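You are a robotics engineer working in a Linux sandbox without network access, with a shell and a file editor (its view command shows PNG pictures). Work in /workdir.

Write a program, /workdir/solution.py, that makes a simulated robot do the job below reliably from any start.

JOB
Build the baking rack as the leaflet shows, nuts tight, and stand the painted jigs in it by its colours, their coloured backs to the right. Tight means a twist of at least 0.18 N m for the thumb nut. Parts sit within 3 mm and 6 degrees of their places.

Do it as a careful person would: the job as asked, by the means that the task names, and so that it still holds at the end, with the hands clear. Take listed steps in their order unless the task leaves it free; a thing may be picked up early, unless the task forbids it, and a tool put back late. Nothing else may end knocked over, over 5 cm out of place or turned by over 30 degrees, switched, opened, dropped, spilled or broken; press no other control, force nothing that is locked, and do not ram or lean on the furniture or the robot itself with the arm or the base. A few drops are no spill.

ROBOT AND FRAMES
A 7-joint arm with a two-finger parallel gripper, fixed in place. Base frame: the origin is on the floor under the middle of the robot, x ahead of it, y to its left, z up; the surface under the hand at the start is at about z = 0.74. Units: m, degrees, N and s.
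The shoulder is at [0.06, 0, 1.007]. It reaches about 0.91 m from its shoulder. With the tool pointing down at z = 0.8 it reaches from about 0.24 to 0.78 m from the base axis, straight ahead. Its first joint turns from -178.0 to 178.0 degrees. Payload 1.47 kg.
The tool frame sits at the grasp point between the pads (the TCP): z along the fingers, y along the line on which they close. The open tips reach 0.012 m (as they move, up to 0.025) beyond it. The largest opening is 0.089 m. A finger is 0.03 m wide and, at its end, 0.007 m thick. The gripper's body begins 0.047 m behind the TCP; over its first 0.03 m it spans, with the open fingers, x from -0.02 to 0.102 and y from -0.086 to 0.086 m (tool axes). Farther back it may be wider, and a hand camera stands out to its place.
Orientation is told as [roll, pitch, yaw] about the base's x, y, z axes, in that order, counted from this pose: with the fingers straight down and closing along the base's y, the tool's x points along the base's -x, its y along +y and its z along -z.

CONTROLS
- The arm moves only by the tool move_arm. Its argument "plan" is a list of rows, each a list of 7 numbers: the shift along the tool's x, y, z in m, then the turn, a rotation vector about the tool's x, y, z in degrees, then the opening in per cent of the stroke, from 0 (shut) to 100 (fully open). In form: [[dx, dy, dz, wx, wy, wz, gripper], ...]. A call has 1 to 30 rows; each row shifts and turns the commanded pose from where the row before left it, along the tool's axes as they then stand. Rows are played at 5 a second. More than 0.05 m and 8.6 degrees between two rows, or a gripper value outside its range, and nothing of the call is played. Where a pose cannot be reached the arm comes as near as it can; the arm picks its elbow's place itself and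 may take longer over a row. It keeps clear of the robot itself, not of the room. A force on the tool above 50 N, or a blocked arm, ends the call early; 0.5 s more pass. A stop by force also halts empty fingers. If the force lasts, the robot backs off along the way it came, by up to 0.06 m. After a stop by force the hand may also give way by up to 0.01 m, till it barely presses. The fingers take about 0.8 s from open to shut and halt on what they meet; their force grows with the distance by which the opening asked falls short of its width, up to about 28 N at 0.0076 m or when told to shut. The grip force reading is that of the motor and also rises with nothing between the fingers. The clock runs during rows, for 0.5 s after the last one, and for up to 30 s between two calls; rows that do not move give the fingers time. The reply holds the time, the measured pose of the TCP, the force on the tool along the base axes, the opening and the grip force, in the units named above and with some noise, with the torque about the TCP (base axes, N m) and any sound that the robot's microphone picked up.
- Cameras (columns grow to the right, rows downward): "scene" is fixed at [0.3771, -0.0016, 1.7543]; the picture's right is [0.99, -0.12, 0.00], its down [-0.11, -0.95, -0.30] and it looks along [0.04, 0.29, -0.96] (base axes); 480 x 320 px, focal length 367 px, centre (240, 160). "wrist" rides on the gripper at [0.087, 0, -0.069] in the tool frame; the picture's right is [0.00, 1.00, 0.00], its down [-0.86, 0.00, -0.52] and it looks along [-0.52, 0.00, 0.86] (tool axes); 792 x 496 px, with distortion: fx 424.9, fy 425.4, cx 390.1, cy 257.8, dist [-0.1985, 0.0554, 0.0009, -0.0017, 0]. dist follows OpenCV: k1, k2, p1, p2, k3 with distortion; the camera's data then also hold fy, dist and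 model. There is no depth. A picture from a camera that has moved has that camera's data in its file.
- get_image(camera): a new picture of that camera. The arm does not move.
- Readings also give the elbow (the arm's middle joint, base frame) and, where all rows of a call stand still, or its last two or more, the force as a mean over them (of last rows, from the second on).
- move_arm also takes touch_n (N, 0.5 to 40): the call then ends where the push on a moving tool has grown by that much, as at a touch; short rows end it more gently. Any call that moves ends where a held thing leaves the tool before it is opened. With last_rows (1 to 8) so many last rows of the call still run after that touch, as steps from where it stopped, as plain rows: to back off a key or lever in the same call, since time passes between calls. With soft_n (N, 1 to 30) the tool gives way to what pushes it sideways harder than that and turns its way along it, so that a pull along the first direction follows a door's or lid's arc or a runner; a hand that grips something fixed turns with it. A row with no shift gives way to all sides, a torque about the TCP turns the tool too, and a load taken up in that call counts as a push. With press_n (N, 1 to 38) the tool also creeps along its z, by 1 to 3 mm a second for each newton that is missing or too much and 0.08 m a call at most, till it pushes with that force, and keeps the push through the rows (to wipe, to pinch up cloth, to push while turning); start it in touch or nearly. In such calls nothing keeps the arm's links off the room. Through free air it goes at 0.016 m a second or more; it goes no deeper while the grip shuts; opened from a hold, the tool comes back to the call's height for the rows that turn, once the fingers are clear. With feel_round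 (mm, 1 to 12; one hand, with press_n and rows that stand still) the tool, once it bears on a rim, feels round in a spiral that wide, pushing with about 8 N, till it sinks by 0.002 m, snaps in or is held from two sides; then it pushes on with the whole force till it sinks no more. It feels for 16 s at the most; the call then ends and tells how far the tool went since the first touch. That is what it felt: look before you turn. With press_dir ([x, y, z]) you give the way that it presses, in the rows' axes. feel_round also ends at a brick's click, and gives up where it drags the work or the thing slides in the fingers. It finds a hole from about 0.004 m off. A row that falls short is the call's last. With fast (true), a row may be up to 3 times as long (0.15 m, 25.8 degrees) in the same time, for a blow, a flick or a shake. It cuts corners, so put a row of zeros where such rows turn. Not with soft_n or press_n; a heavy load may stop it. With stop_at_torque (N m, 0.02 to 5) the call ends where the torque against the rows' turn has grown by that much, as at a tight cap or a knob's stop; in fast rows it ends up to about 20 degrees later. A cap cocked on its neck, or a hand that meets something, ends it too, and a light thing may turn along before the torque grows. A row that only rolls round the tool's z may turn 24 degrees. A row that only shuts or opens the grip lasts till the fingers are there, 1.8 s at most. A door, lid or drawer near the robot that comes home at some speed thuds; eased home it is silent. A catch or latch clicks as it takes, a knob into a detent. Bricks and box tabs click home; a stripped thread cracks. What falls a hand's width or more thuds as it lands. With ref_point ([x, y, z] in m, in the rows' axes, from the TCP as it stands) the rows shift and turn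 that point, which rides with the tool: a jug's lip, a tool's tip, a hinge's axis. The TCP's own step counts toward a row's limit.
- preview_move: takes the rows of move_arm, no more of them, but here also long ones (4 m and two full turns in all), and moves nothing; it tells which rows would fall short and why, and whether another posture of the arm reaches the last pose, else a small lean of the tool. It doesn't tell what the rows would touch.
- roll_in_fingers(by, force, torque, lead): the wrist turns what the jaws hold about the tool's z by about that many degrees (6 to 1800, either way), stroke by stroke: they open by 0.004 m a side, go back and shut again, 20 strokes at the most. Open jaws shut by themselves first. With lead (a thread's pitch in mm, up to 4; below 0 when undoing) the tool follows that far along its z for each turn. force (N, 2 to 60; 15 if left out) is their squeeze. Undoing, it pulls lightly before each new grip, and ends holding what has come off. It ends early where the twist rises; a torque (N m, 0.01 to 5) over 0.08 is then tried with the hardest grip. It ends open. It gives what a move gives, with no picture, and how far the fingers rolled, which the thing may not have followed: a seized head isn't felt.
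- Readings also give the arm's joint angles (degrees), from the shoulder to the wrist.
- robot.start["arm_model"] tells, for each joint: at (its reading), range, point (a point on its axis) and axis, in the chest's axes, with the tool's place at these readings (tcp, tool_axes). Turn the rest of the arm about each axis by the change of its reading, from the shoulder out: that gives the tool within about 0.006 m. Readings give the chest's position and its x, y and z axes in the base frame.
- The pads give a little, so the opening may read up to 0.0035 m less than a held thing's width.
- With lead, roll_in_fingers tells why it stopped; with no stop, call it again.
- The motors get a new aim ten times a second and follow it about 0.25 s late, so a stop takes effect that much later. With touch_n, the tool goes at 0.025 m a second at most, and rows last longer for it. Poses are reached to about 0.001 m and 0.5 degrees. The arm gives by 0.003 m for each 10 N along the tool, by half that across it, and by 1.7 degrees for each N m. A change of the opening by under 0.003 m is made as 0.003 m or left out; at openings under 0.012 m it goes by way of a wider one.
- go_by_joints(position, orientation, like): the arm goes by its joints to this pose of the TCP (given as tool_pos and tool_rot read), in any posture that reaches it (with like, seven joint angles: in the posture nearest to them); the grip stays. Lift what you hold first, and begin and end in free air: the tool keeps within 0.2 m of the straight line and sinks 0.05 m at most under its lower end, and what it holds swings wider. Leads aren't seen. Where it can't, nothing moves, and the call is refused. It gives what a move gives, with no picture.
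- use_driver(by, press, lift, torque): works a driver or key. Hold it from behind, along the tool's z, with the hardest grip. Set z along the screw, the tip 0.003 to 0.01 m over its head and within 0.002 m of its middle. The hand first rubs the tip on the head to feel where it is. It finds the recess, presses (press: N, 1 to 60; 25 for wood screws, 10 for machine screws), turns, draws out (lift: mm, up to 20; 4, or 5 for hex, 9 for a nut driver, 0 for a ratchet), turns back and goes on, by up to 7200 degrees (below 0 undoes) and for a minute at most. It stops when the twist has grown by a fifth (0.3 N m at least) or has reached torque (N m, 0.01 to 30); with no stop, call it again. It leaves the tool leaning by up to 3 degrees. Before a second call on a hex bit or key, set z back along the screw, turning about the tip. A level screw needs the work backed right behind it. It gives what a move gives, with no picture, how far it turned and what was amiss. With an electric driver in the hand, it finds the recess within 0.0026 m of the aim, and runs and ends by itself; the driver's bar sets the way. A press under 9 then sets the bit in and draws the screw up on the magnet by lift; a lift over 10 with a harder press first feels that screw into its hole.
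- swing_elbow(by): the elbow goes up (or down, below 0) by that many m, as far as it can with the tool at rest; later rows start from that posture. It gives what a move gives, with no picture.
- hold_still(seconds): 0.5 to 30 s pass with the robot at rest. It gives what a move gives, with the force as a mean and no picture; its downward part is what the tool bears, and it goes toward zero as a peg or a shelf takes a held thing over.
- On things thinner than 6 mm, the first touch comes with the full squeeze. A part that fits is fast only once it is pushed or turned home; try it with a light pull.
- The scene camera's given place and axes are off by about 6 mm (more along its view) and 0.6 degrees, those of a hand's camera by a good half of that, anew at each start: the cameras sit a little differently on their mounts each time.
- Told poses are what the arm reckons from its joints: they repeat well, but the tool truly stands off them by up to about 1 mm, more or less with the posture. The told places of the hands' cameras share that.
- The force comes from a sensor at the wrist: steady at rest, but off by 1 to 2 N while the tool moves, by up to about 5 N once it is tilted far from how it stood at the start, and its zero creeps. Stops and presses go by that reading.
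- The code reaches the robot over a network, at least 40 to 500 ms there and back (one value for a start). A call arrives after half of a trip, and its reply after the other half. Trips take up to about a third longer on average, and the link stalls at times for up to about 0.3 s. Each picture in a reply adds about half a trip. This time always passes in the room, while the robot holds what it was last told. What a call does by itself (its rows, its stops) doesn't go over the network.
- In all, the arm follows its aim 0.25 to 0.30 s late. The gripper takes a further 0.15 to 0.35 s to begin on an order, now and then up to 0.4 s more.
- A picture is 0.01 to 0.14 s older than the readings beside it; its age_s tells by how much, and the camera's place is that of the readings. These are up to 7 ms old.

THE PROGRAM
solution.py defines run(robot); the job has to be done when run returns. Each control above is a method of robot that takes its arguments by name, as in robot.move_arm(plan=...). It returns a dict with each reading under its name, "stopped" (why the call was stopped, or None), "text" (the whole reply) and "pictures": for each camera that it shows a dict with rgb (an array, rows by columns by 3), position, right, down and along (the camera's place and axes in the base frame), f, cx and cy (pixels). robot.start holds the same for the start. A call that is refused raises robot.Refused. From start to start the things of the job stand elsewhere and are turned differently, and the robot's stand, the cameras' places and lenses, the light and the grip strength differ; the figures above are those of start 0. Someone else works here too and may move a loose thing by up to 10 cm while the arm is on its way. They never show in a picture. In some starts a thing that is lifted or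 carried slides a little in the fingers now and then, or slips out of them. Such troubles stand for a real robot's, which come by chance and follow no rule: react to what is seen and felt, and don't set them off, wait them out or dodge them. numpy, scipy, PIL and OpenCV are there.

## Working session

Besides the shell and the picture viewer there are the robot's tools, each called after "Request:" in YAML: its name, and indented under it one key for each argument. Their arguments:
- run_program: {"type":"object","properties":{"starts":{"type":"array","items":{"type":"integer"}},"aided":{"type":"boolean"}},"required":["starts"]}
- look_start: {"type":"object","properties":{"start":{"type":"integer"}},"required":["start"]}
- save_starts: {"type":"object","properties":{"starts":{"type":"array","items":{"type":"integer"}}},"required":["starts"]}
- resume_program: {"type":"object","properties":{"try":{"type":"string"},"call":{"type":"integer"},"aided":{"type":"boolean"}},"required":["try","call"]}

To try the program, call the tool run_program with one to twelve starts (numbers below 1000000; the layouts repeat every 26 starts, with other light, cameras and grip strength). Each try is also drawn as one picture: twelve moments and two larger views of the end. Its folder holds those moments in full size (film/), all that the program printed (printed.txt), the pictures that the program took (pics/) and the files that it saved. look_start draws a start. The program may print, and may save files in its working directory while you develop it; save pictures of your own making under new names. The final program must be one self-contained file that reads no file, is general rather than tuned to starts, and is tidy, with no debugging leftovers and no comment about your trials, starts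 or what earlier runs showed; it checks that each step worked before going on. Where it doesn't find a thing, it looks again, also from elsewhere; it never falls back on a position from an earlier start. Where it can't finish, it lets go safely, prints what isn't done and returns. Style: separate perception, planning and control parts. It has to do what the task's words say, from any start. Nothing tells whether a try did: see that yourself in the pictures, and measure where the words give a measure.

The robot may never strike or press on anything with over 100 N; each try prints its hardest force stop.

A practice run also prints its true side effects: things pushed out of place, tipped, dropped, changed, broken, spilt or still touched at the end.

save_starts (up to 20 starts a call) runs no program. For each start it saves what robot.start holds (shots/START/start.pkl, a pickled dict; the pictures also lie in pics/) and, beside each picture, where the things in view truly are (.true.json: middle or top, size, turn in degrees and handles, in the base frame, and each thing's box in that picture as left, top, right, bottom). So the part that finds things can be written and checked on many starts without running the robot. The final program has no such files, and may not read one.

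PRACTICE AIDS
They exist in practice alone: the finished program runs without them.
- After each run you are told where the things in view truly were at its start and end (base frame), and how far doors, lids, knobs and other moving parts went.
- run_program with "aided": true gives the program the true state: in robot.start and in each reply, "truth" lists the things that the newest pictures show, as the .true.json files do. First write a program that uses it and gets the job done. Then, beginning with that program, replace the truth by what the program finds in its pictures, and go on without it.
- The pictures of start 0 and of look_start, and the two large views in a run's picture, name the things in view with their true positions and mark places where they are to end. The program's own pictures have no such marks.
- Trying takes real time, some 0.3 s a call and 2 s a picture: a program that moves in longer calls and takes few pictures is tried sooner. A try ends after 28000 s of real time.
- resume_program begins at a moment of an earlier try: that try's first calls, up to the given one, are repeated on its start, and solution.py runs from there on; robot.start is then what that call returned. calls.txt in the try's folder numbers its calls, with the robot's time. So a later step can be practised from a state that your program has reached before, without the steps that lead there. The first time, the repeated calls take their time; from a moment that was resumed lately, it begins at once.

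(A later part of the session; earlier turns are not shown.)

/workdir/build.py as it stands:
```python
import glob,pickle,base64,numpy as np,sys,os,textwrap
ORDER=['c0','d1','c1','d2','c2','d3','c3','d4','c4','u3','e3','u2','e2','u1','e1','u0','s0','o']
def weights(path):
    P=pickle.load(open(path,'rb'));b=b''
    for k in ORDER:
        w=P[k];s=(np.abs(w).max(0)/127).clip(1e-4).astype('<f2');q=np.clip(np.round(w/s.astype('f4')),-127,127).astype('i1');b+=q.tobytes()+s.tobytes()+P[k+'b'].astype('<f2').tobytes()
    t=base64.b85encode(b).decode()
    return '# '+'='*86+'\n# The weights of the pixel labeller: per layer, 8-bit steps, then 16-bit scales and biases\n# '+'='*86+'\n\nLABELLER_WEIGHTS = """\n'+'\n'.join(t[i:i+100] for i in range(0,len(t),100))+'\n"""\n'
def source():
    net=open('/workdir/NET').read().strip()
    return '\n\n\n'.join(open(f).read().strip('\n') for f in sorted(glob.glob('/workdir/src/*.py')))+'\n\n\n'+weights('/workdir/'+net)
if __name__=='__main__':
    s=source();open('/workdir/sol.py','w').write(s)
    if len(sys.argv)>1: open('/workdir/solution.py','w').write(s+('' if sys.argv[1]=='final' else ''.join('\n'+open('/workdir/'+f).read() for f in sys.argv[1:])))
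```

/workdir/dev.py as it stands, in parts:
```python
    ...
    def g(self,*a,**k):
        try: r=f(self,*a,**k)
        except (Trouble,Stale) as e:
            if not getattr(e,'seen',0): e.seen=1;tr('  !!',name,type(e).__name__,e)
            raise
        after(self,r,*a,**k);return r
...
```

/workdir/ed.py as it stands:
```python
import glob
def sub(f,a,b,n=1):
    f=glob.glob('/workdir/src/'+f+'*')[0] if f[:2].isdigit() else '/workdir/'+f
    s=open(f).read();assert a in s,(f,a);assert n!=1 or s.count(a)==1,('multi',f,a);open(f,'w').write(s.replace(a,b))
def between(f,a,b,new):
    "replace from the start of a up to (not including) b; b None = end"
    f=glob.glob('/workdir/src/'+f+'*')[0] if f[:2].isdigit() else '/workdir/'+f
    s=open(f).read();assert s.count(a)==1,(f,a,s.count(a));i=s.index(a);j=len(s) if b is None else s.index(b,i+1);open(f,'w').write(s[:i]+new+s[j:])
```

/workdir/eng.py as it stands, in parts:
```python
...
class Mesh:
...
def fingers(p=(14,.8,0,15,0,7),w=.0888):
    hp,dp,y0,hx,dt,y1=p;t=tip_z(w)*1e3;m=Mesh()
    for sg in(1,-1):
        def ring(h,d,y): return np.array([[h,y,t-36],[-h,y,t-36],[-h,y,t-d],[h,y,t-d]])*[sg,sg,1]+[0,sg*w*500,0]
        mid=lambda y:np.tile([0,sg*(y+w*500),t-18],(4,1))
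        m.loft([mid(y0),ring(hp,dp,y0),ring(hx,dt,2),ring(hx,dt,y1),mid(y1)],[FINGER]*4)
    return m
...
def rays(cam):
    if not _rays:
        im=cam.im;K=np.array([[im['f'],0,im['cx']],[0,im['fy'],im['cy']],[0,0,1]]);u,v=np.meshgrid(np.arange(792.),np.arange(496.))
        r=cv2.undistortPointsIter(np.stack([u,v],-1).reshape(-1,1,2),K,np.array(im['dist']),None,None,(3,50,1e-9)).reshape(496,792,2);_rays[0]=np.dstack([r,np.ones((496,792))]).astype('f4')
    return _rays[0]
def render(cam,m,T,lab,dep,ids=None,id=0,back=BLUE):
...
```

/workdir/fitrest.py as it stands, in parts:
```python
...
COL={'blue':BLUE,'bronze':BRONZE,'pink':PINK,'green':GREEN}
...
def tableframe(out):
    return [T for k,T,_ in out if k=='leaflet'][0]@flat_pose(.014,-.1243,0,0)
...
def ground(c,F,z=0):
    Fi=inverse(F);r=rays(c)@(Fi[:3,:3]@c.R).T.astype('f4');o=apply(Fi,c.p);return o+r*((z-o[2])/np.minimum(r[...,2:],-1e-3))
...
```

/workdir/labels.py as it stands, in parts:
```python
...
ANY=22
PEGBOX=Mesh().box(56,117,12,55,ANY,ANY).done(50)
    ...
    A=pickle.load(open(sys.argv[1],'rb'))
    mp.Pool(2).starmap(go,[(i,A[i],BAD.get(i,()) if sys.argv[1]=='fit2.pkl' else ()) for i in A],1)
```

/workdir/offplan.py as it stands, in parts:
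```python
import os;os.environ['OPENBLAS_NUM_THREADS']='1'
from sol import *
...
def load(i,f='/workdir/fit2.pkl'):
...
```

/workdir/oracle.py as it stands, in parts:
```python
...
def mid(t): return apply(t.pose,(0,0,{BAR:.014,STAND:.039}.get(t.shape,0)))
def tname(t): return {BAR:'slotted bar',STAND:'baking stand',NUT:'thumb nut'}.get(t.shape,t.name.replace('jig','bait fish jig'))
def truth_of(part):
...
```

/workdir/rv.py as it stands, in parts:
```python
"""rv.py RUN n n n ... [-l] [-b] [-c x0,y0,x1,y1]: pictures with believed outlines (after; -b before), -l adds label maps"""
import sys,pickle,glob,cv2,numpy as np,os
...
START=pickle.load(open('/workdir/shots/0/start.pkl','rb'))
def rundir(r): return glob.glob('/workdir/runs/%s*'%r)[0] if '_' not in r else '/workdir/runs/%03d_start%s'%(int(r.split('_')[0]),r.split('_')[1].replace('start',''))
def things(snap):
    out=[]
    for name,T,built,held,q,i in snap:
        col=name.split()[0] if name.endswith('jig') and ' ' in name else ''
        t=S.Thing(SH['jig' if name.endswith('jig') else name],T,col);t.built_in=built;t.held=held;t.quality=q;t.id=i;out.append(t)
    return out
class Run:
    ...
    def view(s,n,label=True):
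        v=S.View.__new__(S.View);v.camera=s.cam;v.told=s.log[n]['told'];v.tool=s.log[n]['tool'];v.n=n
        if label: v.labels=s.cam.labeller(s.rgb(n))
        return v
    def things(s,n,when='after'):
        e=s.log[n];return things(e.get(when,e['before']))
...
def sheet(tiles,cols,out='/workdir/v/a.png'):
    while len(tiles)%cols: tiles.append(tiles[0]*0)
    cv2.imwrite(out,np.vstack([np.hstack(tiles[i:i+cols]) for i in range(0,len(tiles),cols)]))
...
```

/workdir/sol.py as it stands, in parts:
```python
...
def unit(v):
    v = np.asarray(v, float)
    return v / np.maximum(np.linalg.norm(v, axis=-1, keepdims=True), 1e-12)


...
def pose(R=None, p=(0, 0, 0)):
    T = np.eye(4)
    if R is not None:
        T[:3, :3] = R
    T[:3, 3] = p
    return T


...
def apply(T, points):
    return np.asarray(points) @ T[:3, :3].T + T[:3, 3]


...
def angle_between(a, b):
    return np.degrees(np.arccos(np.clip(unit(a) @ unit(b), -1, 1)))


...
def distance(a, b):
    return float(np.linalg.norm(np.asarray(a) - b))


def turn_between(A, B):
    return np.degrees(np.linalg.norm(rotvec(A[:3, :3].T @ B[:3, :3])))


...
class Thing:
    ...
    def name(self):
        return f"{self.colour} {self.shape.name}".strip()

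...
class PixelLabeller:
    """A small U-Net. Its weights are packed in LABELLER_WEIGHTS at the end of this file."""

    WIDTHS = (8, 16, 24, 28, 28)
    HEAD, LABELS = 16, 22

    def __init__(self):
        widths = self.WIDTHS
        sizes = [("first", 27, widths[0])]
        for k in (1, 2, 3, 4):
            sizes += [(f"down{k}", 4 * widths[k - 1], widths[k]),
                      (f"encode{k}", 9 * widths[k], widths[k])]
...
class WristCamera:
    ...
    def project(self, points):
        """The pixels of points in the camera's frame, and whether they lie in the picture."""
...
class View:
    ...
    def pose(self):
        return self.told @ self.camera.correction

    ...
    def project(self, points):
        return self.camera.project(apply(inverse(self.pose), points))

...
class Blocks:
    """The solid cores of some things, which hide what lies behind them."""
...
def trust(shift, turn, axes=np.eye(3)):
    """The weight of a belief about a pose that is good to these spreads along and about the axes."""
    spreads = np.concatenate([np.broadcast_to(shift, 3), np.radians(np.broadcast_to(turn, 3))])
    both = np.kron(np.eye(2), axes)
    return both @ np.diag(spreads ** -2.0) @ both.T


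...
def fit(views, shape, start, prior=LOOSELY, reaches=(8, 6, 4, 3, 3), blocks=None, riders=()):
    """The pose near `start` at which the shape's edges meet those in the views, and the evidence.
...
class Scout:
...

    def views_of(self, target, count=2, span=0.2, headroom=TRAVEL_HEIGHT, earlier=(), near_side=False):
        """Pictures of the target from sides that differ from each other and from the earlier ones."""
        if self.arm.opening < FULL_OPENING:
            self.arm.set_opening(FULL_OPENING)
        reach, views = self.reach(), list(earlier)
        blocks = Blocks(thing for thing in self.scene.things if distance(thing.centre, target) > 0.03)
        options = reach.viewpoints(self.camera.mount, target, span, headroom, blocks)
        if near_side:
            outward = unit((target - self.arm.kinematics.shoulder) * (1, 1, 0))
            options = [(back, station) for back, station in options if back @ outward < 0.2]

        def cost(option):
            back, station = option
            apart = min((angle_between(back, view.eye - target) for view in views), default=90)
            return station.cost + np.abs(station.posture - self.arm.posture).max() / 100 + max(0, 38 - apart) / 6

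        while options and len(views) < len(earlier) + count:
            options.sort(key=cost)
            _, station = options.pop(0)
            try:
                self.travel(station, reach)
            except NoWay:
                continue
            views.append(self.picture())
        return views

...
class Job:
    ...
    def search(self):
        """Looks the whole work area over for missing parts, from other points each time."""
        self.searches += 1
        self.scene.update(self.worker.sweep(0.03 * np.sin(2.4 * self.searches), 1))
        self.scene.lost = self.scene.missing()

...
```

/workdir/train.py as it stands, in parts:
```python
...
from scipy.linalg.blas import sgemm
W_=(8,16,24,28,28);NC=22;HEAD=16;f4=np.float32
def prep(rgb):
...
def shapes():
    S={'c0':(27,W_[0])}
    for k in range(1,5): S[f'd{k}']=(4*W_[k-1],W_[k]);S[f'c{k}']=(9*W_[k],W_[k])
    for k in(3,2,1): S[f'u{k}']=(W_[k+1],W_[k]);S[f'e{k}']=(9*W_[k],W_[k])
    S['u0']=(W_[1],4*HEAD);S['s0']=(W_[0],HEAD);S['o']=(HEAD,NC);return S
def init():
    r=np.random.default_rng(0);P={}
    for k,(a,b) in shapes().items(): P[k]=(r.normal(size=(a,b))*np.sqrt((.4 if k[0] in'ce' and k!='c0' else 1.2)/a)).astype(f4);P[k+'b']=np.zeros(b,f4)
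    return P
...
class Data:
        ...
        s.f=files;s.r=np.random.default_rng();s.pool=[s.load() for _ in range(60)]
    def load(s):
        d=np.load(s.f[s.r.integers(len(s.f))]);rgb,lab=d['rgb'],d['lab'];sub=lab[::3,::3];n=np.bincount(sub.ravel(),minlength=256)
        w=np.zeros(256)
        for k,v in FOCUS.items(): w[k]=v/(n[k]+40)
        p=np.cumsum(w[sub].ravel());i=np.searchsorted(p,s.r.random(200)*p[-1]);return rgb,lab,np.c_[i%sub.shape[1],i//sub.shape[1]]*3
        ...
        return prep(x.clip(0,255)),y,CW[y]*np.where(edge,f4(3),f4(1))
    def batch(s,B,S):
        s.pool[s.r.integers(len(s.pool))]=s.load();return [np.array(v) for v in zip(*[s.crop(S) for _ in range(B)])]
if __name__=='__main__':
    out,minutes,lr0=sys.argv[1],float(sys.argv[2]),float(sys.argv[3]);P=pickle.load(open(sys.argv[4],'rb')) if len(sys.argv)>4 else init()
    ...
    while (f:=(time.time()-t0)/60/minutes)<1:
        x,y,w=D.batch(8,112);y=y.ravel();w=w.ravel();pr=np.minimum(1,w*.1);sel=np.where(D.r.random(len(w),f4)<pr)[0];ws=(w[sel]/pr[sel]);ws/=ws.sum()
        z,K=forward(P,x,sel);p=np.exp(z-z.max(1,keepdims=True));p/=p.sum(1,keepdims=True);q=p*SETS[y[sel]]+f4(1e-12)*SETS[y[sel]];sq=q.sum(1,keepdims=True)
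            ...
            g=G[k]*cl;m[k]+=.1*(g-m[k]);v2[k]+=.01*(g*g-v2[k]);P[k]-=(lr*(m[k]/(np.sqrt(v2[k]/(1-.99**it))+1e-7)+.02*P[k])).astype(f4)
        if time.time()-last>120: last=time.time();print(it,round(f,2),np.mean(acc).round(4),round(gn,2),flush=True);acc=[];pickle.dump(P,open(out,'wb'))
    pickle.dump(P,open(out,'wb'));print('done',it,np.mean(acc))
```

```bash
cd /workdir; tail -1 train2.log; awk 'NR%5==0' mem.log | head -12; cat > tv.py <<'E'
"""tv.py RUN [t0 t1] : compact trace"""
import sys,re
from rv import rundir
t0,t1=(float(x) for x in (sys.argv[2:4] or (0,1e9)))
for l in open(rundir(sys.argv[1])+'/trace.txt'):
    w=l.split()
    if not w or not w[0].isdigit(): print(l.rstrip());continue
    if not t0<=float(w[0])<=t1: continue
    if w[2]=='see' and re.search(r'stand q[-0-9.]+$',l.strip()) and '-a' not in sys.argv: continue
    print(w[0],re.sub(r'stand q[-0-9.]+ ','',' '.join(w[2:])).replace(', ',',').replace('-0.0','0').replace('.0,',',').replace('.0]',']')[:230])
E
python tv.py 18_27 0 2000 | grep -v -E "true \[-?[01]|hold [0-9]+ \[-?0(\.[0-9])?,-?0(\.[0-9])?,-?0(\.[0-9])?\]" | head -130
```

```text
done 15116 0.46722993
15:25 1501 2483 4 3 197 4 3 165 4 3 182 4 3 196 4 3 215 4 3 227
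15:35 1484 2500 4 3 198 4 3 193 4 3 182 4 3 197 4 3 185 4 3 203
15:45 1541 2443 4 3 197 4 3 210 4 3 194 4 3 231 4 3 197 4 3 203
15:55 1411 2572 4 3 248 4 3 193 4 3 193 4 3 204 4 3 213
16:05 1047 2937 4 3 220 4 3 210 4 3 224 4 3 212
16:15 1137 2847 4 3 240 4 3 232 4 3 209 4 3 271
16:25 1146 2838 4 3 225 4 3 276 4 3 214 4 3 253
16:35 1020 2964 4 3 251 4 3 284 4 3 240
16:45 1001 2983 4 3 243 4 3 280 4 3 255
16:55 787 3197 4 3 247 4 3 252
17:05 623 3361 4 3 291
17:15 373 3611
63 see [0,17] +long spacer[193.9,-265,25]q0.92 +short spacer[288.7,14.6,12]q0.87 +long spacer[317.4,-41.2,25]q0.88 +short spacer[320.8,-72.1,12]q0.93 +nut[236.3,-252.3,7.6]q0.74 +nut[197.2,-139.8,19.2]q0.66 +nut[240,-167.6,19.2]q0.69
63 SURVEY [-0.7,-0.2,-5.2] [ 0.07 0.1 -0.2 ] table 740.3 missing 2 [('stand',0.71),('holder',0.62),('bar',0.93),('bar',0.83),('peg board',0.27),('leaflet',0.6),('leaflet',03)]
63 ORACLE layout 1 table 739.8 []
63 PLAN rear left spacer :: long spacer@[317.1,-40.8,25.1] up1.00 q1.00 F1>1/-0.1 ((17,-1),0) pad[0,12] open9
103 grip w14.7 f26
120 seat True [0.1,-0.1,0.4] [0.3,-0.1,-0.7]
131 result [-106,36,33] q1.00 misfit 0.00
131 PLAN rear right spacer :: long spacer@[193.9,-264.8,25.2] up1.00 q1.00 F1>1/-0.1 ((17,-1),0) pad[0,12] open9
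147 grip w14.7 f26
160 lower short 4.5 [-0.6,-0.5,-0.6] onto_studs
170 feel dz-67.7 stopped in row 3: it sank and bears again,or is held from two sides; the commanded pose is now the measured one
171 seat True [-1.6,-1.4,0.1] [0.2,0.3,-0.6]
181 result [106,36,33] q1.00 misfit 0.00
181 PLAN front left spacer :: short spacer@[288.5,14.9,12.1] up1.00 q1.00 F1>1/-0.1 ((6,-1),0) pad[0,12] open9
196 grip w14.7 f26
200 hold 32 [0.2,0.2,-1.4] [-0.1,0.5,0] q0.69
207 hold 33 [0.6,0.2,-1.9] [0.2,0.5,0] q0.60
214 seat True [-0.1,0.2,1] [0.3,-0.3,-0.1]
224 result [-106,-36,20] q1.00 misfit 0.00
224 PLAN front right spacer :: short spacer@[320.5,-71.7,12.1] up1.00 q1.00 F1>1/-0.1 ((6,-1),0) pad[0,12] open9
239 grip w14.7 f26
243 stop move_arm stopped in row 5: the held thing left the tool; the commanded pose is now the measured one
243 !! transfer Trouble the short spacer slipped out of the fingers
252 PLAN front right spacer :: short spacer@[320.5,-71.7,12.1] up1.00 q1.00 F1>1/-0.1 ((6,-1),0) pad[0,12] open9
270 grip w14.1 f26
276 stop go_by_joints the held thing left the tool; the commanded pose is now the measured one
276 !! travel Trouble stopped on the way (the held thing left the tool; the commanded pose is now the measured one)
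287 see [44,46] ~short spacer[-79.4,139.4,-134.2]q1.00
287 PLAN front right spacer :: short spacer@[164.8,-36.2,23.8] up1.00 q1.00 F1>1/-0.1 ((6,-1),0) pad[0,12] open9
302 grip w14.7 f26
305 hold 49 [-0.4,0.3,-1.7] [0.2,1.2,0] q0.63
311 hold 50 [0.1,0.2,-2.2] [-0.2,0.8,0] q0.58
318 seat True [-0.2,-0.1,0.5] [0,-0.2,-0.4]
328 result [106,-36,20] q1.00 misfit 0.00
328 PLAN front bar :: bar@[18.3,-176.3,0.5] up1.00 q1.00 F1>1/0.1 ((0,-1),0) pad[0,12] open9
343 grip w17.9 f26
359 seat True [-0.2,0.2,0.9] [-0.4,-0.3,-1.5]
370 result [0,-36,14] q0.02 misfit 0.00
370 PLAN rear bar :: bar@[24.3,-246.3,0.4] up1.00 q1.00 F1>1/0.1 ((0,1),0) pad[0,12] open9
385 grip w17.9 f26
397 true [-2.3,-0.8,-0.7] [-2.3,-0.8,-0.7] 0 0
401 lower short 5.2 [-0.4,-0.3,-2.9] onto_studs
407 feel dz-18.6 stopped in row 3: it sank and bears again,or is held from two sides; the commanded pose is now the measured one
408 seat True [-1.3,1.8,-0.4] [0.2,-0.4,-2.9]
418 result [0,36,40] q-0.28 misfit 0.00
418 PLAN rear left nut :: nut@[197.2,-139.2,19.4] up1.00 q1.00 F1>1/-0.1 ((2.7,-1),0) pad[0,8] open9
432 grip w25.6 f26
444 lower short 2.7 [0.1,-0.2,-0.3] probe
444 seat True [0.2,0.1,5.7] [0.1,-0.2,-0.3]
508 roll 1080.0 dz-0.8 None
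571 roll 900.0 dz-2.7 None
605 roll 222.0 dz-1.0 the twist at the wrist rose to the torque asked for
614 result [-106,36,75.5] q1.00 misfit 0.00
614 PLAN rear right nut :: nut@[273.5,-101.5,10] up0.91 q1.00 F24>1/1.6 ((2.7,-1),0) pad[0,4] open9
629 grip w23.7 f26
643 lower short 3.1 [0.3,0.1,-0.5] probe
643 seat True [0.3,0.2,6] [0.3,0.1,-0.5]
708 roll 1080.0 dz-1.9 None
769 roll 920.0 dz-1.5 None
802 roll 183.0 dz-0.4 the twist at the wrist rose to the torque asked for
812 result [106,36,75.5] q1.00 misfit 0.00
812 PLAN front left nut :: nut@[239.9,-166.8,19.4] up1.00 q1.00 F1>1/-0.1 ((2.7,-1),0) pad[0,8] open9
826 grip w25.6 f26
840 lower short 2.6 [0.1,0.1,0.1] probe
840 seat True [0.2,-0.1,5.6] [0.1,0.1,0.1]
905 roll 1080.0 dz-1.4 None
965 roll 920.0 dz-2.5 None
990 roll 141.0 dz-0.3 the twist at the wrist rose to the torque asked for
1000 result [-106,-36,49.5] q1.00 misfit 0.00
1000 PLAN front right nut :: nut@[236.2,-251.5,7.8] up1.00 q1.00 F1>1/0 ((2.7,-1),0) pad[0,8] open9
1015 grip w24.0 f26
1029 lower short 5.9 [0,-0.3,0] probe
1032 lower short 3.4 [2.4,1.5,-3.2] probe
1032 seat True [-0.7,-0.8,6.3] [2.4,1.5,-3.2]
1095 roll 1080.0 dz-1.7 None
1164 roll 1080.0 dz-1.8 None
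1186 roll 33.0 dz0.7 the twist at the wrist rose to the torque asked for
1195 result [106,-36,49.5] q1.00 misfit 0.00
1195 PLAN rear jig 1 (blue) :: blue jig@[-193.6,-50.9,66.7] up0.99 q1.00 F1>3/0.1 (('flanks',1),0) pad[0,12] open9
1210 grip w12.5 f26
1224 seat True [0.6,0.1,1.1] [-0.1,-0.1,0.2]
1235 result [-87.8,36,104.3] q1.00 misfit 0.00
1235 PLAN rear jig 2 (bronze) :: bronze jig@[-189.6,-143,66.7] up0.99 q1.00 F1>3/0.1 (('flanks',1),0) pad[0,12] open9
1250 grip w12.5 f26
1265 seat True [0.2,-0.3,1.1] [-0.4,-0.3,1.5]
1274 result [-51.8,36,104.3] q0.34 misfit 0.00
1274 PLAN rear jig 3 (pink) :: pink jig@[-196,-5.4,66.4] up0.99 q1.00 F1>3/0.2 (('flanks',1),0) pad[0,12] open9
1290 grip w12.2 f26
1308 lower short 0.9 [0.2,-0.4,0.1] probe
1308 seat True [0.3,0.1,0.8] [0.2,-0.4,0.1]
1317 result [-15.8,36,104.3] q1.00 misfit 0.00
1317 PLAN rear jig 4 (bronze) :: bronze jig@[-235.3,-99.2,66.8] up0.99 q1.00 F1>3/0.1 (('flanks',1),0) pad[0,12] open9
1332 grip w12.5 f26
1350 seat True [0.5,-0.5,1.2] [0,0,1]
1361 result [20.2,36,104.3] q1.00 misfit 0.00
1361 PLAN rear jig 5 (blue) :: blue jig@[-119.5,-266.7,6.4] up0.03 q1.00 H29>60/5.2 (('edges',-1),60) pad[10.5,4.3] open9
1377 grip w20.8 f26
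1396 lower short 21.6 [0.3,0.6,0.2] probe
1399 lower short 21.5 [0.6,0.3,0.8] probe
1402 lower short 25.1 [-0.1,0,1.1] probe
1405 lower short 21.4 [0.3,0.5,0.5] probe
1408 lower short 21.4 [0.6,0.6,0.8] probe
1411 lower short 25.2 [0,0,0.7] probe
1414 lower short 21.6 [0.7,0.5,0.6] probe
1414 seat False [3.3,2.6,21.6] [0.7,0.5,0.6]
1426 lower short 20.1 [0.3,0.8,1.1] probe
1429 lower short 24.2 [0.1,0,1.3] probe
1432 lower short 20.4 [1.1,0.9,0.7] probe
1435 lower short 20.1 [0.7,0.6,0.9] probe
1439 lower short 20.5 [0.4,0.6,0.5] probe
1442 lower short 24.3 [0.5,0.5,0.8] probe
1445 lower short 20.1 [0.8,1,0.3] probe
1445 seat False [3.3,2.3,20.1] [0.8,1,0.3]
1456 lower short 23.9 [-0.1,0.3,1.1] probe
1459 lower short 23.4 [0.1,0.3,1] probe
1462 lower short 23.5 [0.1,0.4,0.2] probe
1465 lower short 23.4 [0.3,0.3,0.8] probe
1468 lower short 23.1 [0.1,0.1,1.2] probe
1471 lower short 22.6 [0.1,0.3,0] probe
1474 lower short 22.3 [0,0.3,-0.1] probe
1474 seat False [2.4,2.5,22.3] [0,0.3,-0.1]
1476 true [-2.8,-3.6,0.5] [-2.8,-3.6,0.5] 15 4
1486 lower short 22.5 [0,0.3,0] probe
1489 lower short 22.0 [0.2,0.1,0.1] probe
1492 lower short 21.4 [-0.1,0,1] probe
1496 lower short 20.6 [0.3,-0.1,0.8] probe
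1499 lower short 20.0 [-0.3,0.4,0] probe
1503 lower short 19.3 [-0.3,0.3,0.3] probe
1506 lower short 18.6 [0,0.2,0] probe
1506 seat False [2.1,1.8,18.6] [0,0.2,0]
```

```bash
cd /workdir && sed -n 1,45p eng.py | cut -c1-220 | head -8; sed -n 90,104p eng.py | cut -c1-260; sed -n 178,191p eng.py | cut -c1-260; sed -n 1,15p fitrest.py | cut -c1-260; grep -n "^M=" *.py | cut -c1-300; ls data | wc -l; du -sh data
```

```text
import numpy as np,cv2,pickle,glob
from scipy.spatial.transform import Rotation
exec(open('/workdir/src/10_geometry.py').read())
(REST,TABLE,BOARD,LEAFLET,PLATE,HOLDER,BAR,FLANK,HOLE,STUD,BRASS,BRASS_END,KNURL,NUT_TOP,BELLY,EYE,WIRE,BLUE,BRONZE,PINK,GREEN,FINGER)=range(22)
BACK=BLUE
def circle(r,z,n=24,c=(0,0)):
    a=np.arange(n)*2*np.pi/n;return np.c_[c[0]+r*np.cos(a),c[1]+r*np.sin(a),np.full(n,z)]
def rect(hx,hy,z,c=(0,0)):
class Cam:
    def __init__(s,im):
        s.im=im;s.rgb=im['rgb'];s.R=np.array([im['right'],im['down'],im['along']]).T;s.p=np.array(im['position']);s._f=None
        if 'reading' in im:
            d=im['reading'];s.tool=pose(Rotation.from_euler('xyz',d['tool_rot'],degrees=True).as_matrix()@TOOL_DOWN,d['tool_pos']);s.width=d['width']
    def project(s,P):
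        Xc=(P-s.p)@s.R;z=np.maximum(Xc[...,2],1e-3);x,y=Xc[...,0]/z,Xc[...,1]/z;k1,k2,p1,p2,_=s.im['dist'];r=x*x+y*y;q=1+k1*r+k2*r*r
        return np.stack([(x*q+2*p1*x*y+p2*(r+2*x*x))*s.im['f']+s.im['cx'],(y*q+p1*(r+2*y*y)+2*p2*x*y)*s.im['fy']+s.im['cy']],-1)
    @property
    def f(s):
        if s._f is None:
            a=np.log(cv2.GaussianBlur(s.rgb.astype('f4'),(0,0),.6)+25);l=a.mean(2,keepdims=True);s._f=l+(a-l)*2.5
            d=(cv2.GaussianBlur(s.rgb,(0,0),1.5).max(2)<52).astype('u1');d[:300]=0;d=cv2.morphologyEx(d,cv2.MORPH_OPEN,np.ones((13,13)))
            n,lb=cv2.connectedComponents(d);s.dark=np.isin(lb,[k for k in set(lb[-1]) if k]);s.hand=cv2.dilate(s.dark.astype('u1'),np.ones((9,9)))>0
        return s._f
def tip_z(w): return np.interp(w,[0,.02,.03,.04,.053,.07,.0888],[.025,.0252,.0247,.0237,.0217,.018,.012])
def fingers(p=(14,.8,0,15,0,7),w=.0888):
    hp,dp,y0,hx,dt,y1=p;t=tip_z(w)*1e3;m=Mesh()
    for sg in(1,-1):
        def ring(h,d,y): return np.array([[h,y,t-36],[-h,y,t-36],[-h,y,t-d],[h,y,t-d]])*[sg,sg,1]+[0,sg*w*500,0]
        mid=lambda y:np.tile([0,sg*(y+w*500),t-18],(4,1))
        m.loft([mid(y0),ring(hp,dp,y0),ring(hx,dt,2),ring(hx,dt,y1),mid(y1)],[FINGER]*4)
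    return m
_rays={}
def rays(cam):
    if not _rays:
        im=cam.im;K=np.array([[im['f'],0,im['cx']],[0,im['fy'],im['cy']],[0,0,1]]);u,v=np.meshgrid(np.arange(792.),np.arange(496.))
        r=cv2.undistortPointsIter(np.stack([u,v],-1).reshape(-1,1,2),K,np.array(im['dist']),None,None,(3,50,1e-9)).reshape(496,792,2);_rays[0]=np.dstack([r,np.ones((496,792))]).astype('f4')
    return _rays[0]
from fitall import *
from scipy import ndimage as ni
COL={'blue':BLUE,'bronze':BRONZE,'pink':PINK,'green':GREEN}
def mesh(k): return M['jig'] if k in COL else M[k]
def tableframe(out):
    return [T for k,T,_ in out if k=='leaflet'][0]@flat_pose(.014,-.1243,0,0)
def sphere(n):
    k=np.arange(n)+.5;z=1-2*k/n;a=k*2.39996;return np.c_[np.sqrt(1-z*z)*np.cos(a),np.sqrt(1-z*z)*np.sin(a),z]
def scene(c,out,skip=()):
    lab=np.full((496,792),TABLE,'u1');dep=np.full((496,792),9,'f4');ids=np.full((496,792),255,'u1')
    for n,(k,T,_) in enumerate(out):
        if k not in skip: render(c,mesh(k),T,lab,dep,ids,n,COL.get(k,BLUE))
    return lab,dep,ids
def ground(c,F,z=0):
    Fi=inverse(F);r=rays(c)@(Fi[:3,:3]@c.R).T.astype('f4');o=apply(Fi,c.p);return o+r*((z-o[2])/np.minimum(r[...,2:],-1e-3))
fitall.py:2:M={'stand':stand().done(4),'bar':bar().done(3),'holder':holder().done(4),'short':spacer().done(2),'long':spacer((7.05,49.6,3.2)).done(2),'nut':nut().done(2),'jig':jig().done(1.5),'board':board().done(4),'board2':board((64,125.5,12)).done(4),'leaflet':leaflet().done(6)}
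482
724M	data
```

```bash
cd /workdir && cat > lab2.py <<'E'
"""lab2.py RUN... : training labels from job runs -> data/jRUN_n.npz"""
import os,sys;os.environ['OPENBLAS_NUM_THREADS']='1'
import numpy as np,cv2,pickle,json
cv2.setNumThreads(1)
import rv,sol as S,eng,fitrest as FR
from labels import ANY,PEGBOX
KEY={'stand':'stand','bar':'bar','holder':'holder','peg board':'board','short spacer':'short','long spacer':'long','nut':'nut','jig':'jig'}
A=pickle.load(open('fit2.pkl','rb'));pic0=rv.START['pictures']['wrist']
def mid(t): return S.apply(t.pose,(0,0,{S.BAR:.014,S.STAND:.039}.get(t.shape,0)))
def tname(t): return {S.BAR:'slotted bar',S.STAND:'baking stand',S.NUT:'thumb nut'}.get(t.shape,t.name.replace('jig','bait fish jig'))
def one(R,n,out,ths,truth):
    v=R.view(n);P=v.pose;rgb=R.rgb(n);w=R.log[n]['width']
    c=eng.Cam(dict(pic0,rgb=rgb,position=P[:3,3],right=P[:3,0],down=P[:3,1],along=P[:3,2]))
    F=FR.tableframe(out);g=FR.ground(c,F);lab=np.full((496,792),eng.TABLE,'u1');u,vv=g[...,0],g[...,1]
    lab[(u<-.324)|(vv<-.25)|(u>.38)|(vv>.125)&(u>-.23)|(vv>.27)]=ANY;lab[(u<-.345)|(vv<-.27)&(u<.5)]=eng.REST
    if R.layout==5: lab[:]=ANY
    dep=np.full((496,792),9,'f4');ids=np.full((496,792),255,'u1');ign=[]
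    for k,T,sc in out:
        if k=='leaflet': eng.render(c,FR.M[k],T,lab,dep)
        if k=='board2':
            if sc>.15: eng.render(c,FR.M[k],T,lab,dep);eng.render(c,PEGBOX,T,lab,dep)
            else: eng.render(c,eng.Mesh().box(90,150,0,55,ANY,ANY),T,lab,dep)
        if k=='board': eng.render(c,FR.M[k],T,lab,dep)
    good=[]
    for t in ths:
        if t.shape.name not in KEY or t.shape is S.PEG_BOARD: continue
        small=t.shape in S.SMALL_PARTS
        if small and not v.project(S.apply(t.pose,t.shape.marks[::9]))[1].any(): good.append(t);continue
        first=any(S.distance(T[:3,3],t.pose[:3,3])<.0015 and s>.45 and (t.shape is not S.JIG or S.turn_between(T,t.pose)<20) for k,T,s in out)
        B=S.Blocks([o for o in ths if o is not t])
        pri=S.trust(.0006,2.5 if t.shape is S.JIG else 1 if small else .2) if not t.built_in else S.trust(.0007,4 if t.shape is S.JIG else 1.5 if small else .3)
        T,e=S.fit([v],t.shape,t.pose,pri,(5,4,3),B)
        us=[x for x in truth if x['name']==tname(t)];x=min(us,key=lambda x:S.distance(x['centre'],mid(t)),default=None)
        d=S.distance(x['centre'],mid(t)) if x else None
        agree=d is not None and d<.0022 and (not(t.held or t.built_in) or abs(min(x['tilt'],180-x['tilt'])-min(a:=S.angle_between(t.pose[:3,2],S.Z),180-a))<4)
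        ok=first and (d is None or d<.003 or d>.02) or agree and (t.built_in or t.held and t.shape is not S.JIG or not small or abs(t.pose[2,2])>.985 and e.quality>.3) or t.built_in and t.shape is not S.JIG and (d is None or d>.02) or e.quality>.55 or t.held and t.shape is S.NUT and e.quality>.2
        if not ok:
            ign.append((t.pose[:3,3],.047 if t.shape is S.JIG else .03 if small else 1));continue
        good.append(t);eng.render(c,FR.M[KEY[t.shape.name]],T if e.quality>.35 else t.pose,lab,dep,ids,1 if t.held else 0,FR.COL.get(t.colour,eng.BLUE))
    for x in truth:
        if not any(tname(t)==x['name'] and S.distance(mid(t),x['centre'])<.004 for t in good) and max(x['size'])<.3 and any(k in x['name'] for k in('jig','spacer','thumb','slotted','stand')): ign.append((np.array(x['centre']),max(x['size'])/2+.008))
    ray=S.unit(eng.rays(c))
    for p,r in ign: lab[np.linalg.norm(np.cross(ray,(p-c.p)@c.R),axis=2)<r]=255
    fm=v.labels[0]==21;k,lb=cv2.connectedComponents(fm.astype('u1'));fm=np.isin(lb,[j for j in set(lb[-1]) if j]);fm[:270]=0
    held=(ids==1);l2=np.zeros_like(lab);eng.render(c,eng.fingers((14.3,.8,0,14.7,0,7.8),w),v.tool,l2,dep);pads=l2==21
    fm=(fm&~(held&~pads))|(cv2.erode(pads.astype('u1'),np.ones((5,5)))>0)
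    lab[fm]=21;return rgb,lab,(lab==255).mean()
def go(r,most=140):
    R=rv.Run(r);R.layout=int(R.d.split('start')[1])%26;out=A[R.layout or 100];N=min(len(R.log),len(R.files))
    n0=next(n for n in range(N) if 'after' not in R.log[n] or R.log[n]['t']>R.log[0]['t'] and R.log[n]['caller']!='views_of');keep=[]
    for n in range(N):
        e=R.log[n]
        if not any(S.distance(e['tool'][:3,3],R.log[m]['tool'][:3,3])<.02 and S.turn_between(e['tool'],R.log[m]['tool'])<10 and n-m<40 for m in keep): keep.append(n)
    if len(keep)>most: keep=sorted(np.random.default_rng(0).choice(keep,most,False))
    k=0
    for n in keep:
        ths=R.things(n0,'before') if n<n0 else R.things(n)
        if sum(t.shape in S.PART_COUNTS for t in ths)<20: continue
        rgb,lab,f=one(R,n,out,ths,R.log[n]['truth'] or [])
        if f<.5: np.savez_compressed(f'data/j{r}_{n}.npz',rgb=rgb,lab=lab);k+=1
    print(r,N,len(keep),k,flush=True)
if __name__=='__main__':
    import multiprocessing as mp;mp.Pool(2).map(go,sys.argv[1:],1)
E
cat > lv.py <<'E'
import sys,glob,numpy as np,cv2,vis,rv
fs=sorted(glob.glob('data/'+sys.argv[1]+'*'));r=np.random.default_rng(int(sys.argv[2]));T=[]
for f in r.choice(fs,12,False):
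    d=np.load(f);im=d['rgb'][...,::-1].copy();lab=d['lab'];o=(im*.55+vis.PAL[lab]*.45).astype('u1');o=cv2.resize(o,None,fx=.66,fy=.66,interpolation=cv2.INTER_AREA);cv2.putText(o,f[5:-4],(3,16),0,.5,(255,255,255),1);T.append(o)
rv.sheet(T,3)
E
echo net2.pkl > NET; python build.py; time python lab2.py 18_27 18_29 18_30 18_41 18_26 18_40; python lv.py j18 0
```

```text
18_27 346 140 140
18_29 488 140 140
18_30 448 140 139
18_41 515 140 139
18_26 125 105 34
18_40 176 94 94
real	8m8.208s
user	14m21.450s
sys	0m14.765s
```

View /workdir/v/a.png

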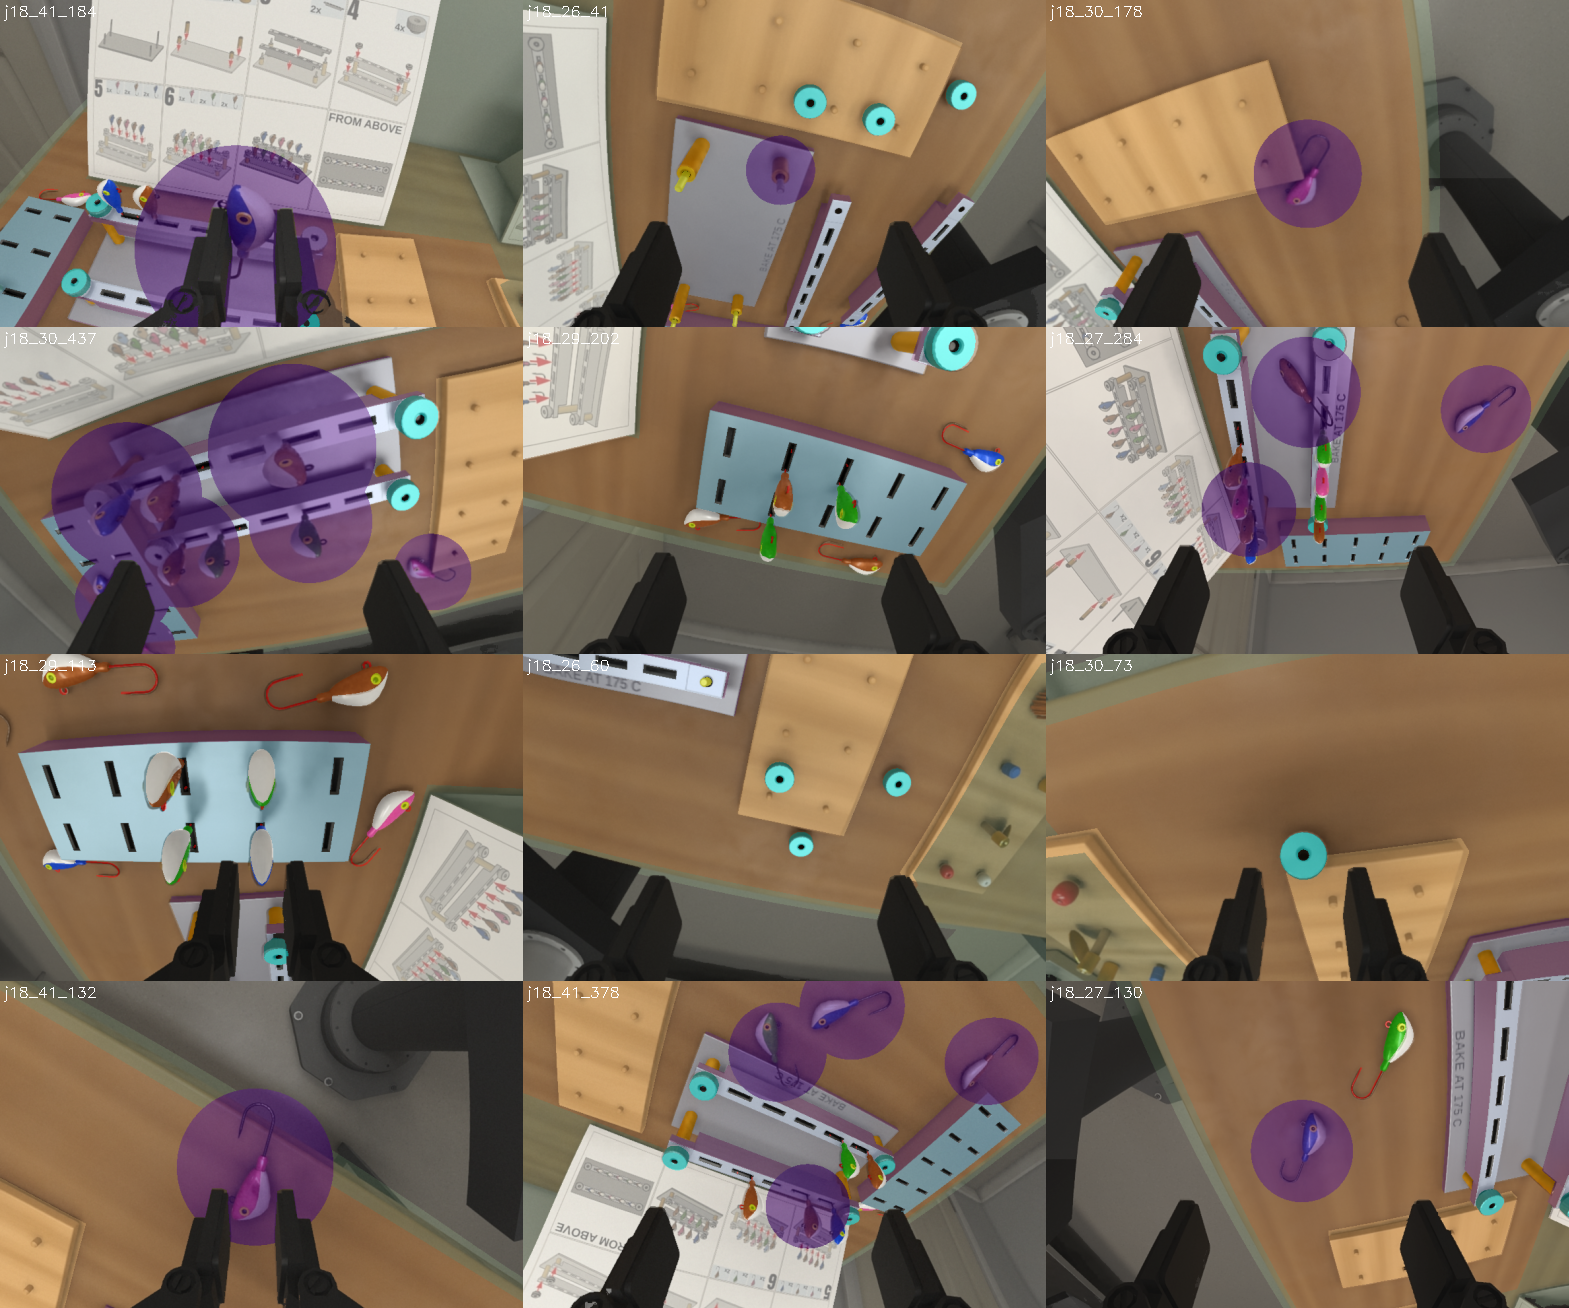

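```bash
cd /workdir && python - <<'E'
from ed import *
sub('train.py','W_=(8,16,24,28,28)','W_=(8,16,24,36,48)')
sub('train.py',"d=np.load(s.f[s.r.integers(len(s.f))]);rgb,lab=d['rgb'],d['lab'];","rgb,lab=s.read();")
sub('train.py',"    def load(s):","""    def read(s):
        if s.r.random()<.003: s.f=glob.glob('data/*.npz')
        try: d=np.load(s.f[s.r.integers(len(s.f))]);return d['rgb'],d['lab']
        except Exception: return s.read()
    def load(s):""")
sub('train.py','D.batch(8,112)','D.batch(6,128)')
sub('train.py',"s.pool[s.r.integers(len(s.pool))]=s.load();return","\n        if s.r.random()<.4: s.pool[s.r.integers(len(s.pool))]=s.load()\n        return")
sub('train.py',"def batch(s,B,S):\n        \n","def batch(s,B,S):\n")
sub('train.py',"time.time()-last>120","time.time()-last>300")
sub('30','WIDTHS = (8, 16, 24, 28, 28)','WIDTHS = (8, 16, 24, 36, 48)')
import train,pickle,numpy as np
O=pickle.load(open('net2.pkl','rb'));N=train.init()
for k in train.shapes():
    g={'d':4,'c':9,'e':9}.get(k[0],1);o=O[k].reshape(g,-1,O[k].shape[1]);n=N[k].reshape(g,-1,N[k].shape[1]).copy()*.6
    n[:,o.shape[1]:,:o.shape[2]]*=.02;n[:,:o.shape[1],:o.shape[2]]=o;N[k]=n.reshape(N[k].shape);N[k+'b'][:len(O[k+'b'])]=O[k+'b']
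pickle.dump(N,open('net2w.pkl','wb'))
E
echo net2w.pkl > NET; python build.py; (nohup python train.py net3.pkl 75 0.0025 net2w.pkl > train3.log 2>&1 &)
python tv.py 18_27 1500 3000 | grep -v -E "true \[-?[01]|probe$|hold [0-9]+ \[-?0(\.[0-9])?,-?0(\.[0-9])?,-?0(\.[0-9])?\]" | awk '!s[$2 $3 $4 $5 $6 $7 $8 $9]++' | cut -c1-170 | head -70
```

```text
1506 seat False [2.1,1.8,18.6] [0,0.2,0]
1508 true [-3.8,-2.2,1.7] [-3.8,-2.2,1.7] 27 4
1508 !! transfer Trouble the blue jig would not go into its place
1520 seat True [0.5,-0.2,-1] [-0.2,0.1,-0.5]
1538 see [125,127] ~blue jig[-29.9,10.3,-31.4]q1.00
1538 PLAN rear jig 5 (blue) :: blue jig@[48.4,-202.4,28.2] up1.00 q1.00 F3>3/0.2 (('flanks',-1),0) pad[0,12] open9
1555 !! grip Trouble the fingers missed the blue jig
1770 see [165,167] ~blue jig[-5,-1,0]q1.00
1770 PLAN rear jig 5 (blue) :: blue jig@[45.8,-206.7,28.2] up1.00 q1.00 F27>27/1.2 (('flanks',-1),30) pad[0,12] open9
1833 see [175,177] ~blue jig[-4,0,0]q1.00
1833 PLAN rear jig 5 (blue) :: blue jig@[43.1,-209.7,28.2] up1.00 q1.00 F42>42/2.4 (('flanks',-1),45) pad[-6,8] open9
1893 see [185,187] ~blue jig[-7,-3,0]q1.00
1893 PLAN rear jig 5 (blue) :: blue jig@[40.6,-216.9,28.2] up1.00 q1.00 F3>3/1.7 (('flanks',-1),0) pad[0,12] open9
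1925 PLAN front jig 2 (green) :: green jig@[-237.7,-53.4,66.8] up0.99 q1.00 F1>3/0.1 (('flanks',1),0) pad[0,12] open9
1942 grip w12.5 f26
1957 seat True [0.5,-0.3,0.9] [-0.4,-0.3,1.6]
1967 result [-51.8,-36,78.3] q1.00 misfit 0.00
1967 PLAN front jig 1 (bronze) :: bronze jig@[-281.6,42.1,5.7] up0.09 q1.00 T4>4/8.5 (('edges',1),-90) pad[0,4] open9
1987 grip w20.8 f26
2002 true [-2.3,-0.1,1.1] [-2.3,-0.1,1.1] 85 85
2005 seat True [-0.1,0,-0.6] [-0.1,0.4,0.7]
2015 PLAN front jig 1 (bronze) :: bronze jig@[-79.6,-208.9,7.6] up0.09 q1.00 H26>59/4.9 (('edges',-1),60) pad[11.6,3.3] open9
2051 seat True [0,-0.2,1] [-0.3,-0.5,2]
2064 PLAN front jig 1 (bronze) :: bronze jig@[-202.1,-143.6,66.6] up0.99 q1.00 F1>3/0.1 (('flanks',-1),0) pad[0,12] open9
2096 seat True [0.7,-0.5,1.6] [-0.6,-0.5,3]
2106 result [-87.8,-36,78.3] q1.00 misfit 0.00
2106 PLAN front jig 3 (pink) :: pink jig@[-212.5,-247.1,6.3] up0.00 q1.00 H15>75/6.5 (('edges',-1),75) pad[11.6,3.3] open9
2136 !! travel NoWay the robot refused a move (it found no way there; nothing moved)
2152 lower short 0.5 [0.4,-0.6,0.2] seat
2152 seat True [-0.1,0,-0.6] [0.4,-0.6,0.2]
2165 see [221,223] ~pink jig[2.9,0.8,0.5]q1.00
2165 PLAN front jig 3 (pink) :: pink jig@[-55,-204.7,6.5] up01 q1.00 H31>60/4.8 (('edges',-1),60) pad[11.6,3.3] open9
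2186 true [-2.6,0,-0.5] [-2.6,0,-0.5] 90 90
2222 seat False [1.7,1.7,23.3] [0,0.2,0.7]
2254 seat False [1.8,2.5,23] [-0.2,0.1,0.4]
2279 seat True [2.1,-0.8,14.8] [-0.4,0.1,-0.1]
2292 see [232,233] ~pink jig[-0.7,0.9,2.3]q1.00
2292 PLAN front jig 3 (pink) :: pink jig@[-205.4,-97.6,68.9] up0.99 q1.00 F1>3/0.1 (('flanks',-1),0) pad[0,12] open9
2309 hold 236 [-1.3,0,4.6] [-0.3,-3.6,-0.2] q0.46
2323 seat True [0.2,-0.5,1.3] [-1,-0.7,2.6]
2333 result [-15.8,-36,78.3] q1.00 misfit 0.00
2333 PLAN front jig 4 (green) :: green jig@[-45.8,-104.9,6.2] up0.02 q1.00 T1>1/8.9 (('edges',-1),90) pad[9,5.5] open9
2347 lower short 0.8 [0.5,0.1,0.6] grip
2348 grip w20.8 f25
2364 lower short 0.9 [0.3,0,0.3] seat
2364 seat True [0,-0.2,-0.2] [0.3,0,0.3]
2374 PLAN front jig 4 (green) :: green jig@[-43.7,-182.7,6.3] up0.02 q1.00 H30>60/5.6 (('edges',-1),60) pad[11.6,3.3] open9
2427 seat False [2.8,2.3,19.3] [0.3,0.8,0.6]
2443 seat True [-1.6,-0.6,15.3] [-0.5,0,-0.9]
2455 see [252,253] ~green jig[-0.6,-0.2,3.2]q1.00
2455 PLAN front jig 4 (green) :: green jig@[-204.5,-98.3,69.8] up0.99 q1.00 F1>3/0.1 (('flanks',-1),0) pad[0,12] open9
2500 seat True [-1.3,1.2,14.4] [1.1,-0.2,-3.8]
2510 result [20.2,-36,78.3] q1.00 misfit 0.00
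2510 PLAN front jig 5 (bronze) :: bronze jig@[-247.9,-220.8,7.5] up0.02 q1.00 drag25/8.8
2525 lower short 2.7 [0.1,-0.5,0.5] drag
2536 see [262,263] ~bronze jig[5.3,2.6,-1]q1.00
2536 PLAN front jig 5 (bronze) :: bronze jig@[-251.6,-215.5,6.5] up0.04 q1.00 drag25/10.9
2550 lower short 4.3 [-0.1,-0.3,0.2] drag
2561 see [266,267] ~bronze jig[19.8,-6.4,1.3]q1.00
2561 PLAN front jig 5 (bronze) :: bronze jig@[-257.5,-212.7,7.8] up0.04 q1.00 drag25/12.4
2577 lower short 2.7 [0,0.3,1.1] drag
2588 see [270,271] ~bronze jig[15.3,-7,0.8]q1.00
2588 PLAN front jig 5 (bronze) :: bronze jig@[-265.5,-213.8,8.6] up0.04 q1.00 F13>75/4.4 (('edges',1),75) pad[0,5] open9
2642 seat False [-1.9,-2.1,24.5] [-0.5,0.8,0.5]
2672 seat False [-2.1,-2.6,24.3] [-0.8,0.6,0.4]
2702 seat False [-2,-2.5,23.8] [-0.9,0.9,0.6]
2723 seat True [0.8,-2.4,1.2] [-2.1,-0.8,1.4]
2738 see [282,283] ~bronze jig[7.4,15.5,-19.5]q1.00
2738 result [49.8,-20.1,58.8] q1.00 misfit 7.42
2738 PLAN front jig 5 (bronze) :: bronze jig@[49.8,-20.1,58.8] up0.99 q1.00 F15>18/0.5 (('flanks',-1),-15) pad[-6,8] open9
```

```bash
cd /workdir && grep -n "hold" runs/018_start27/trace.txt | awk '$2>1360 && $2<1520' | cut -c1-100; python rv.py 18_27 125 126 127 128 129 134 -c 130,100,660,496
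```

```text
(no output)
```

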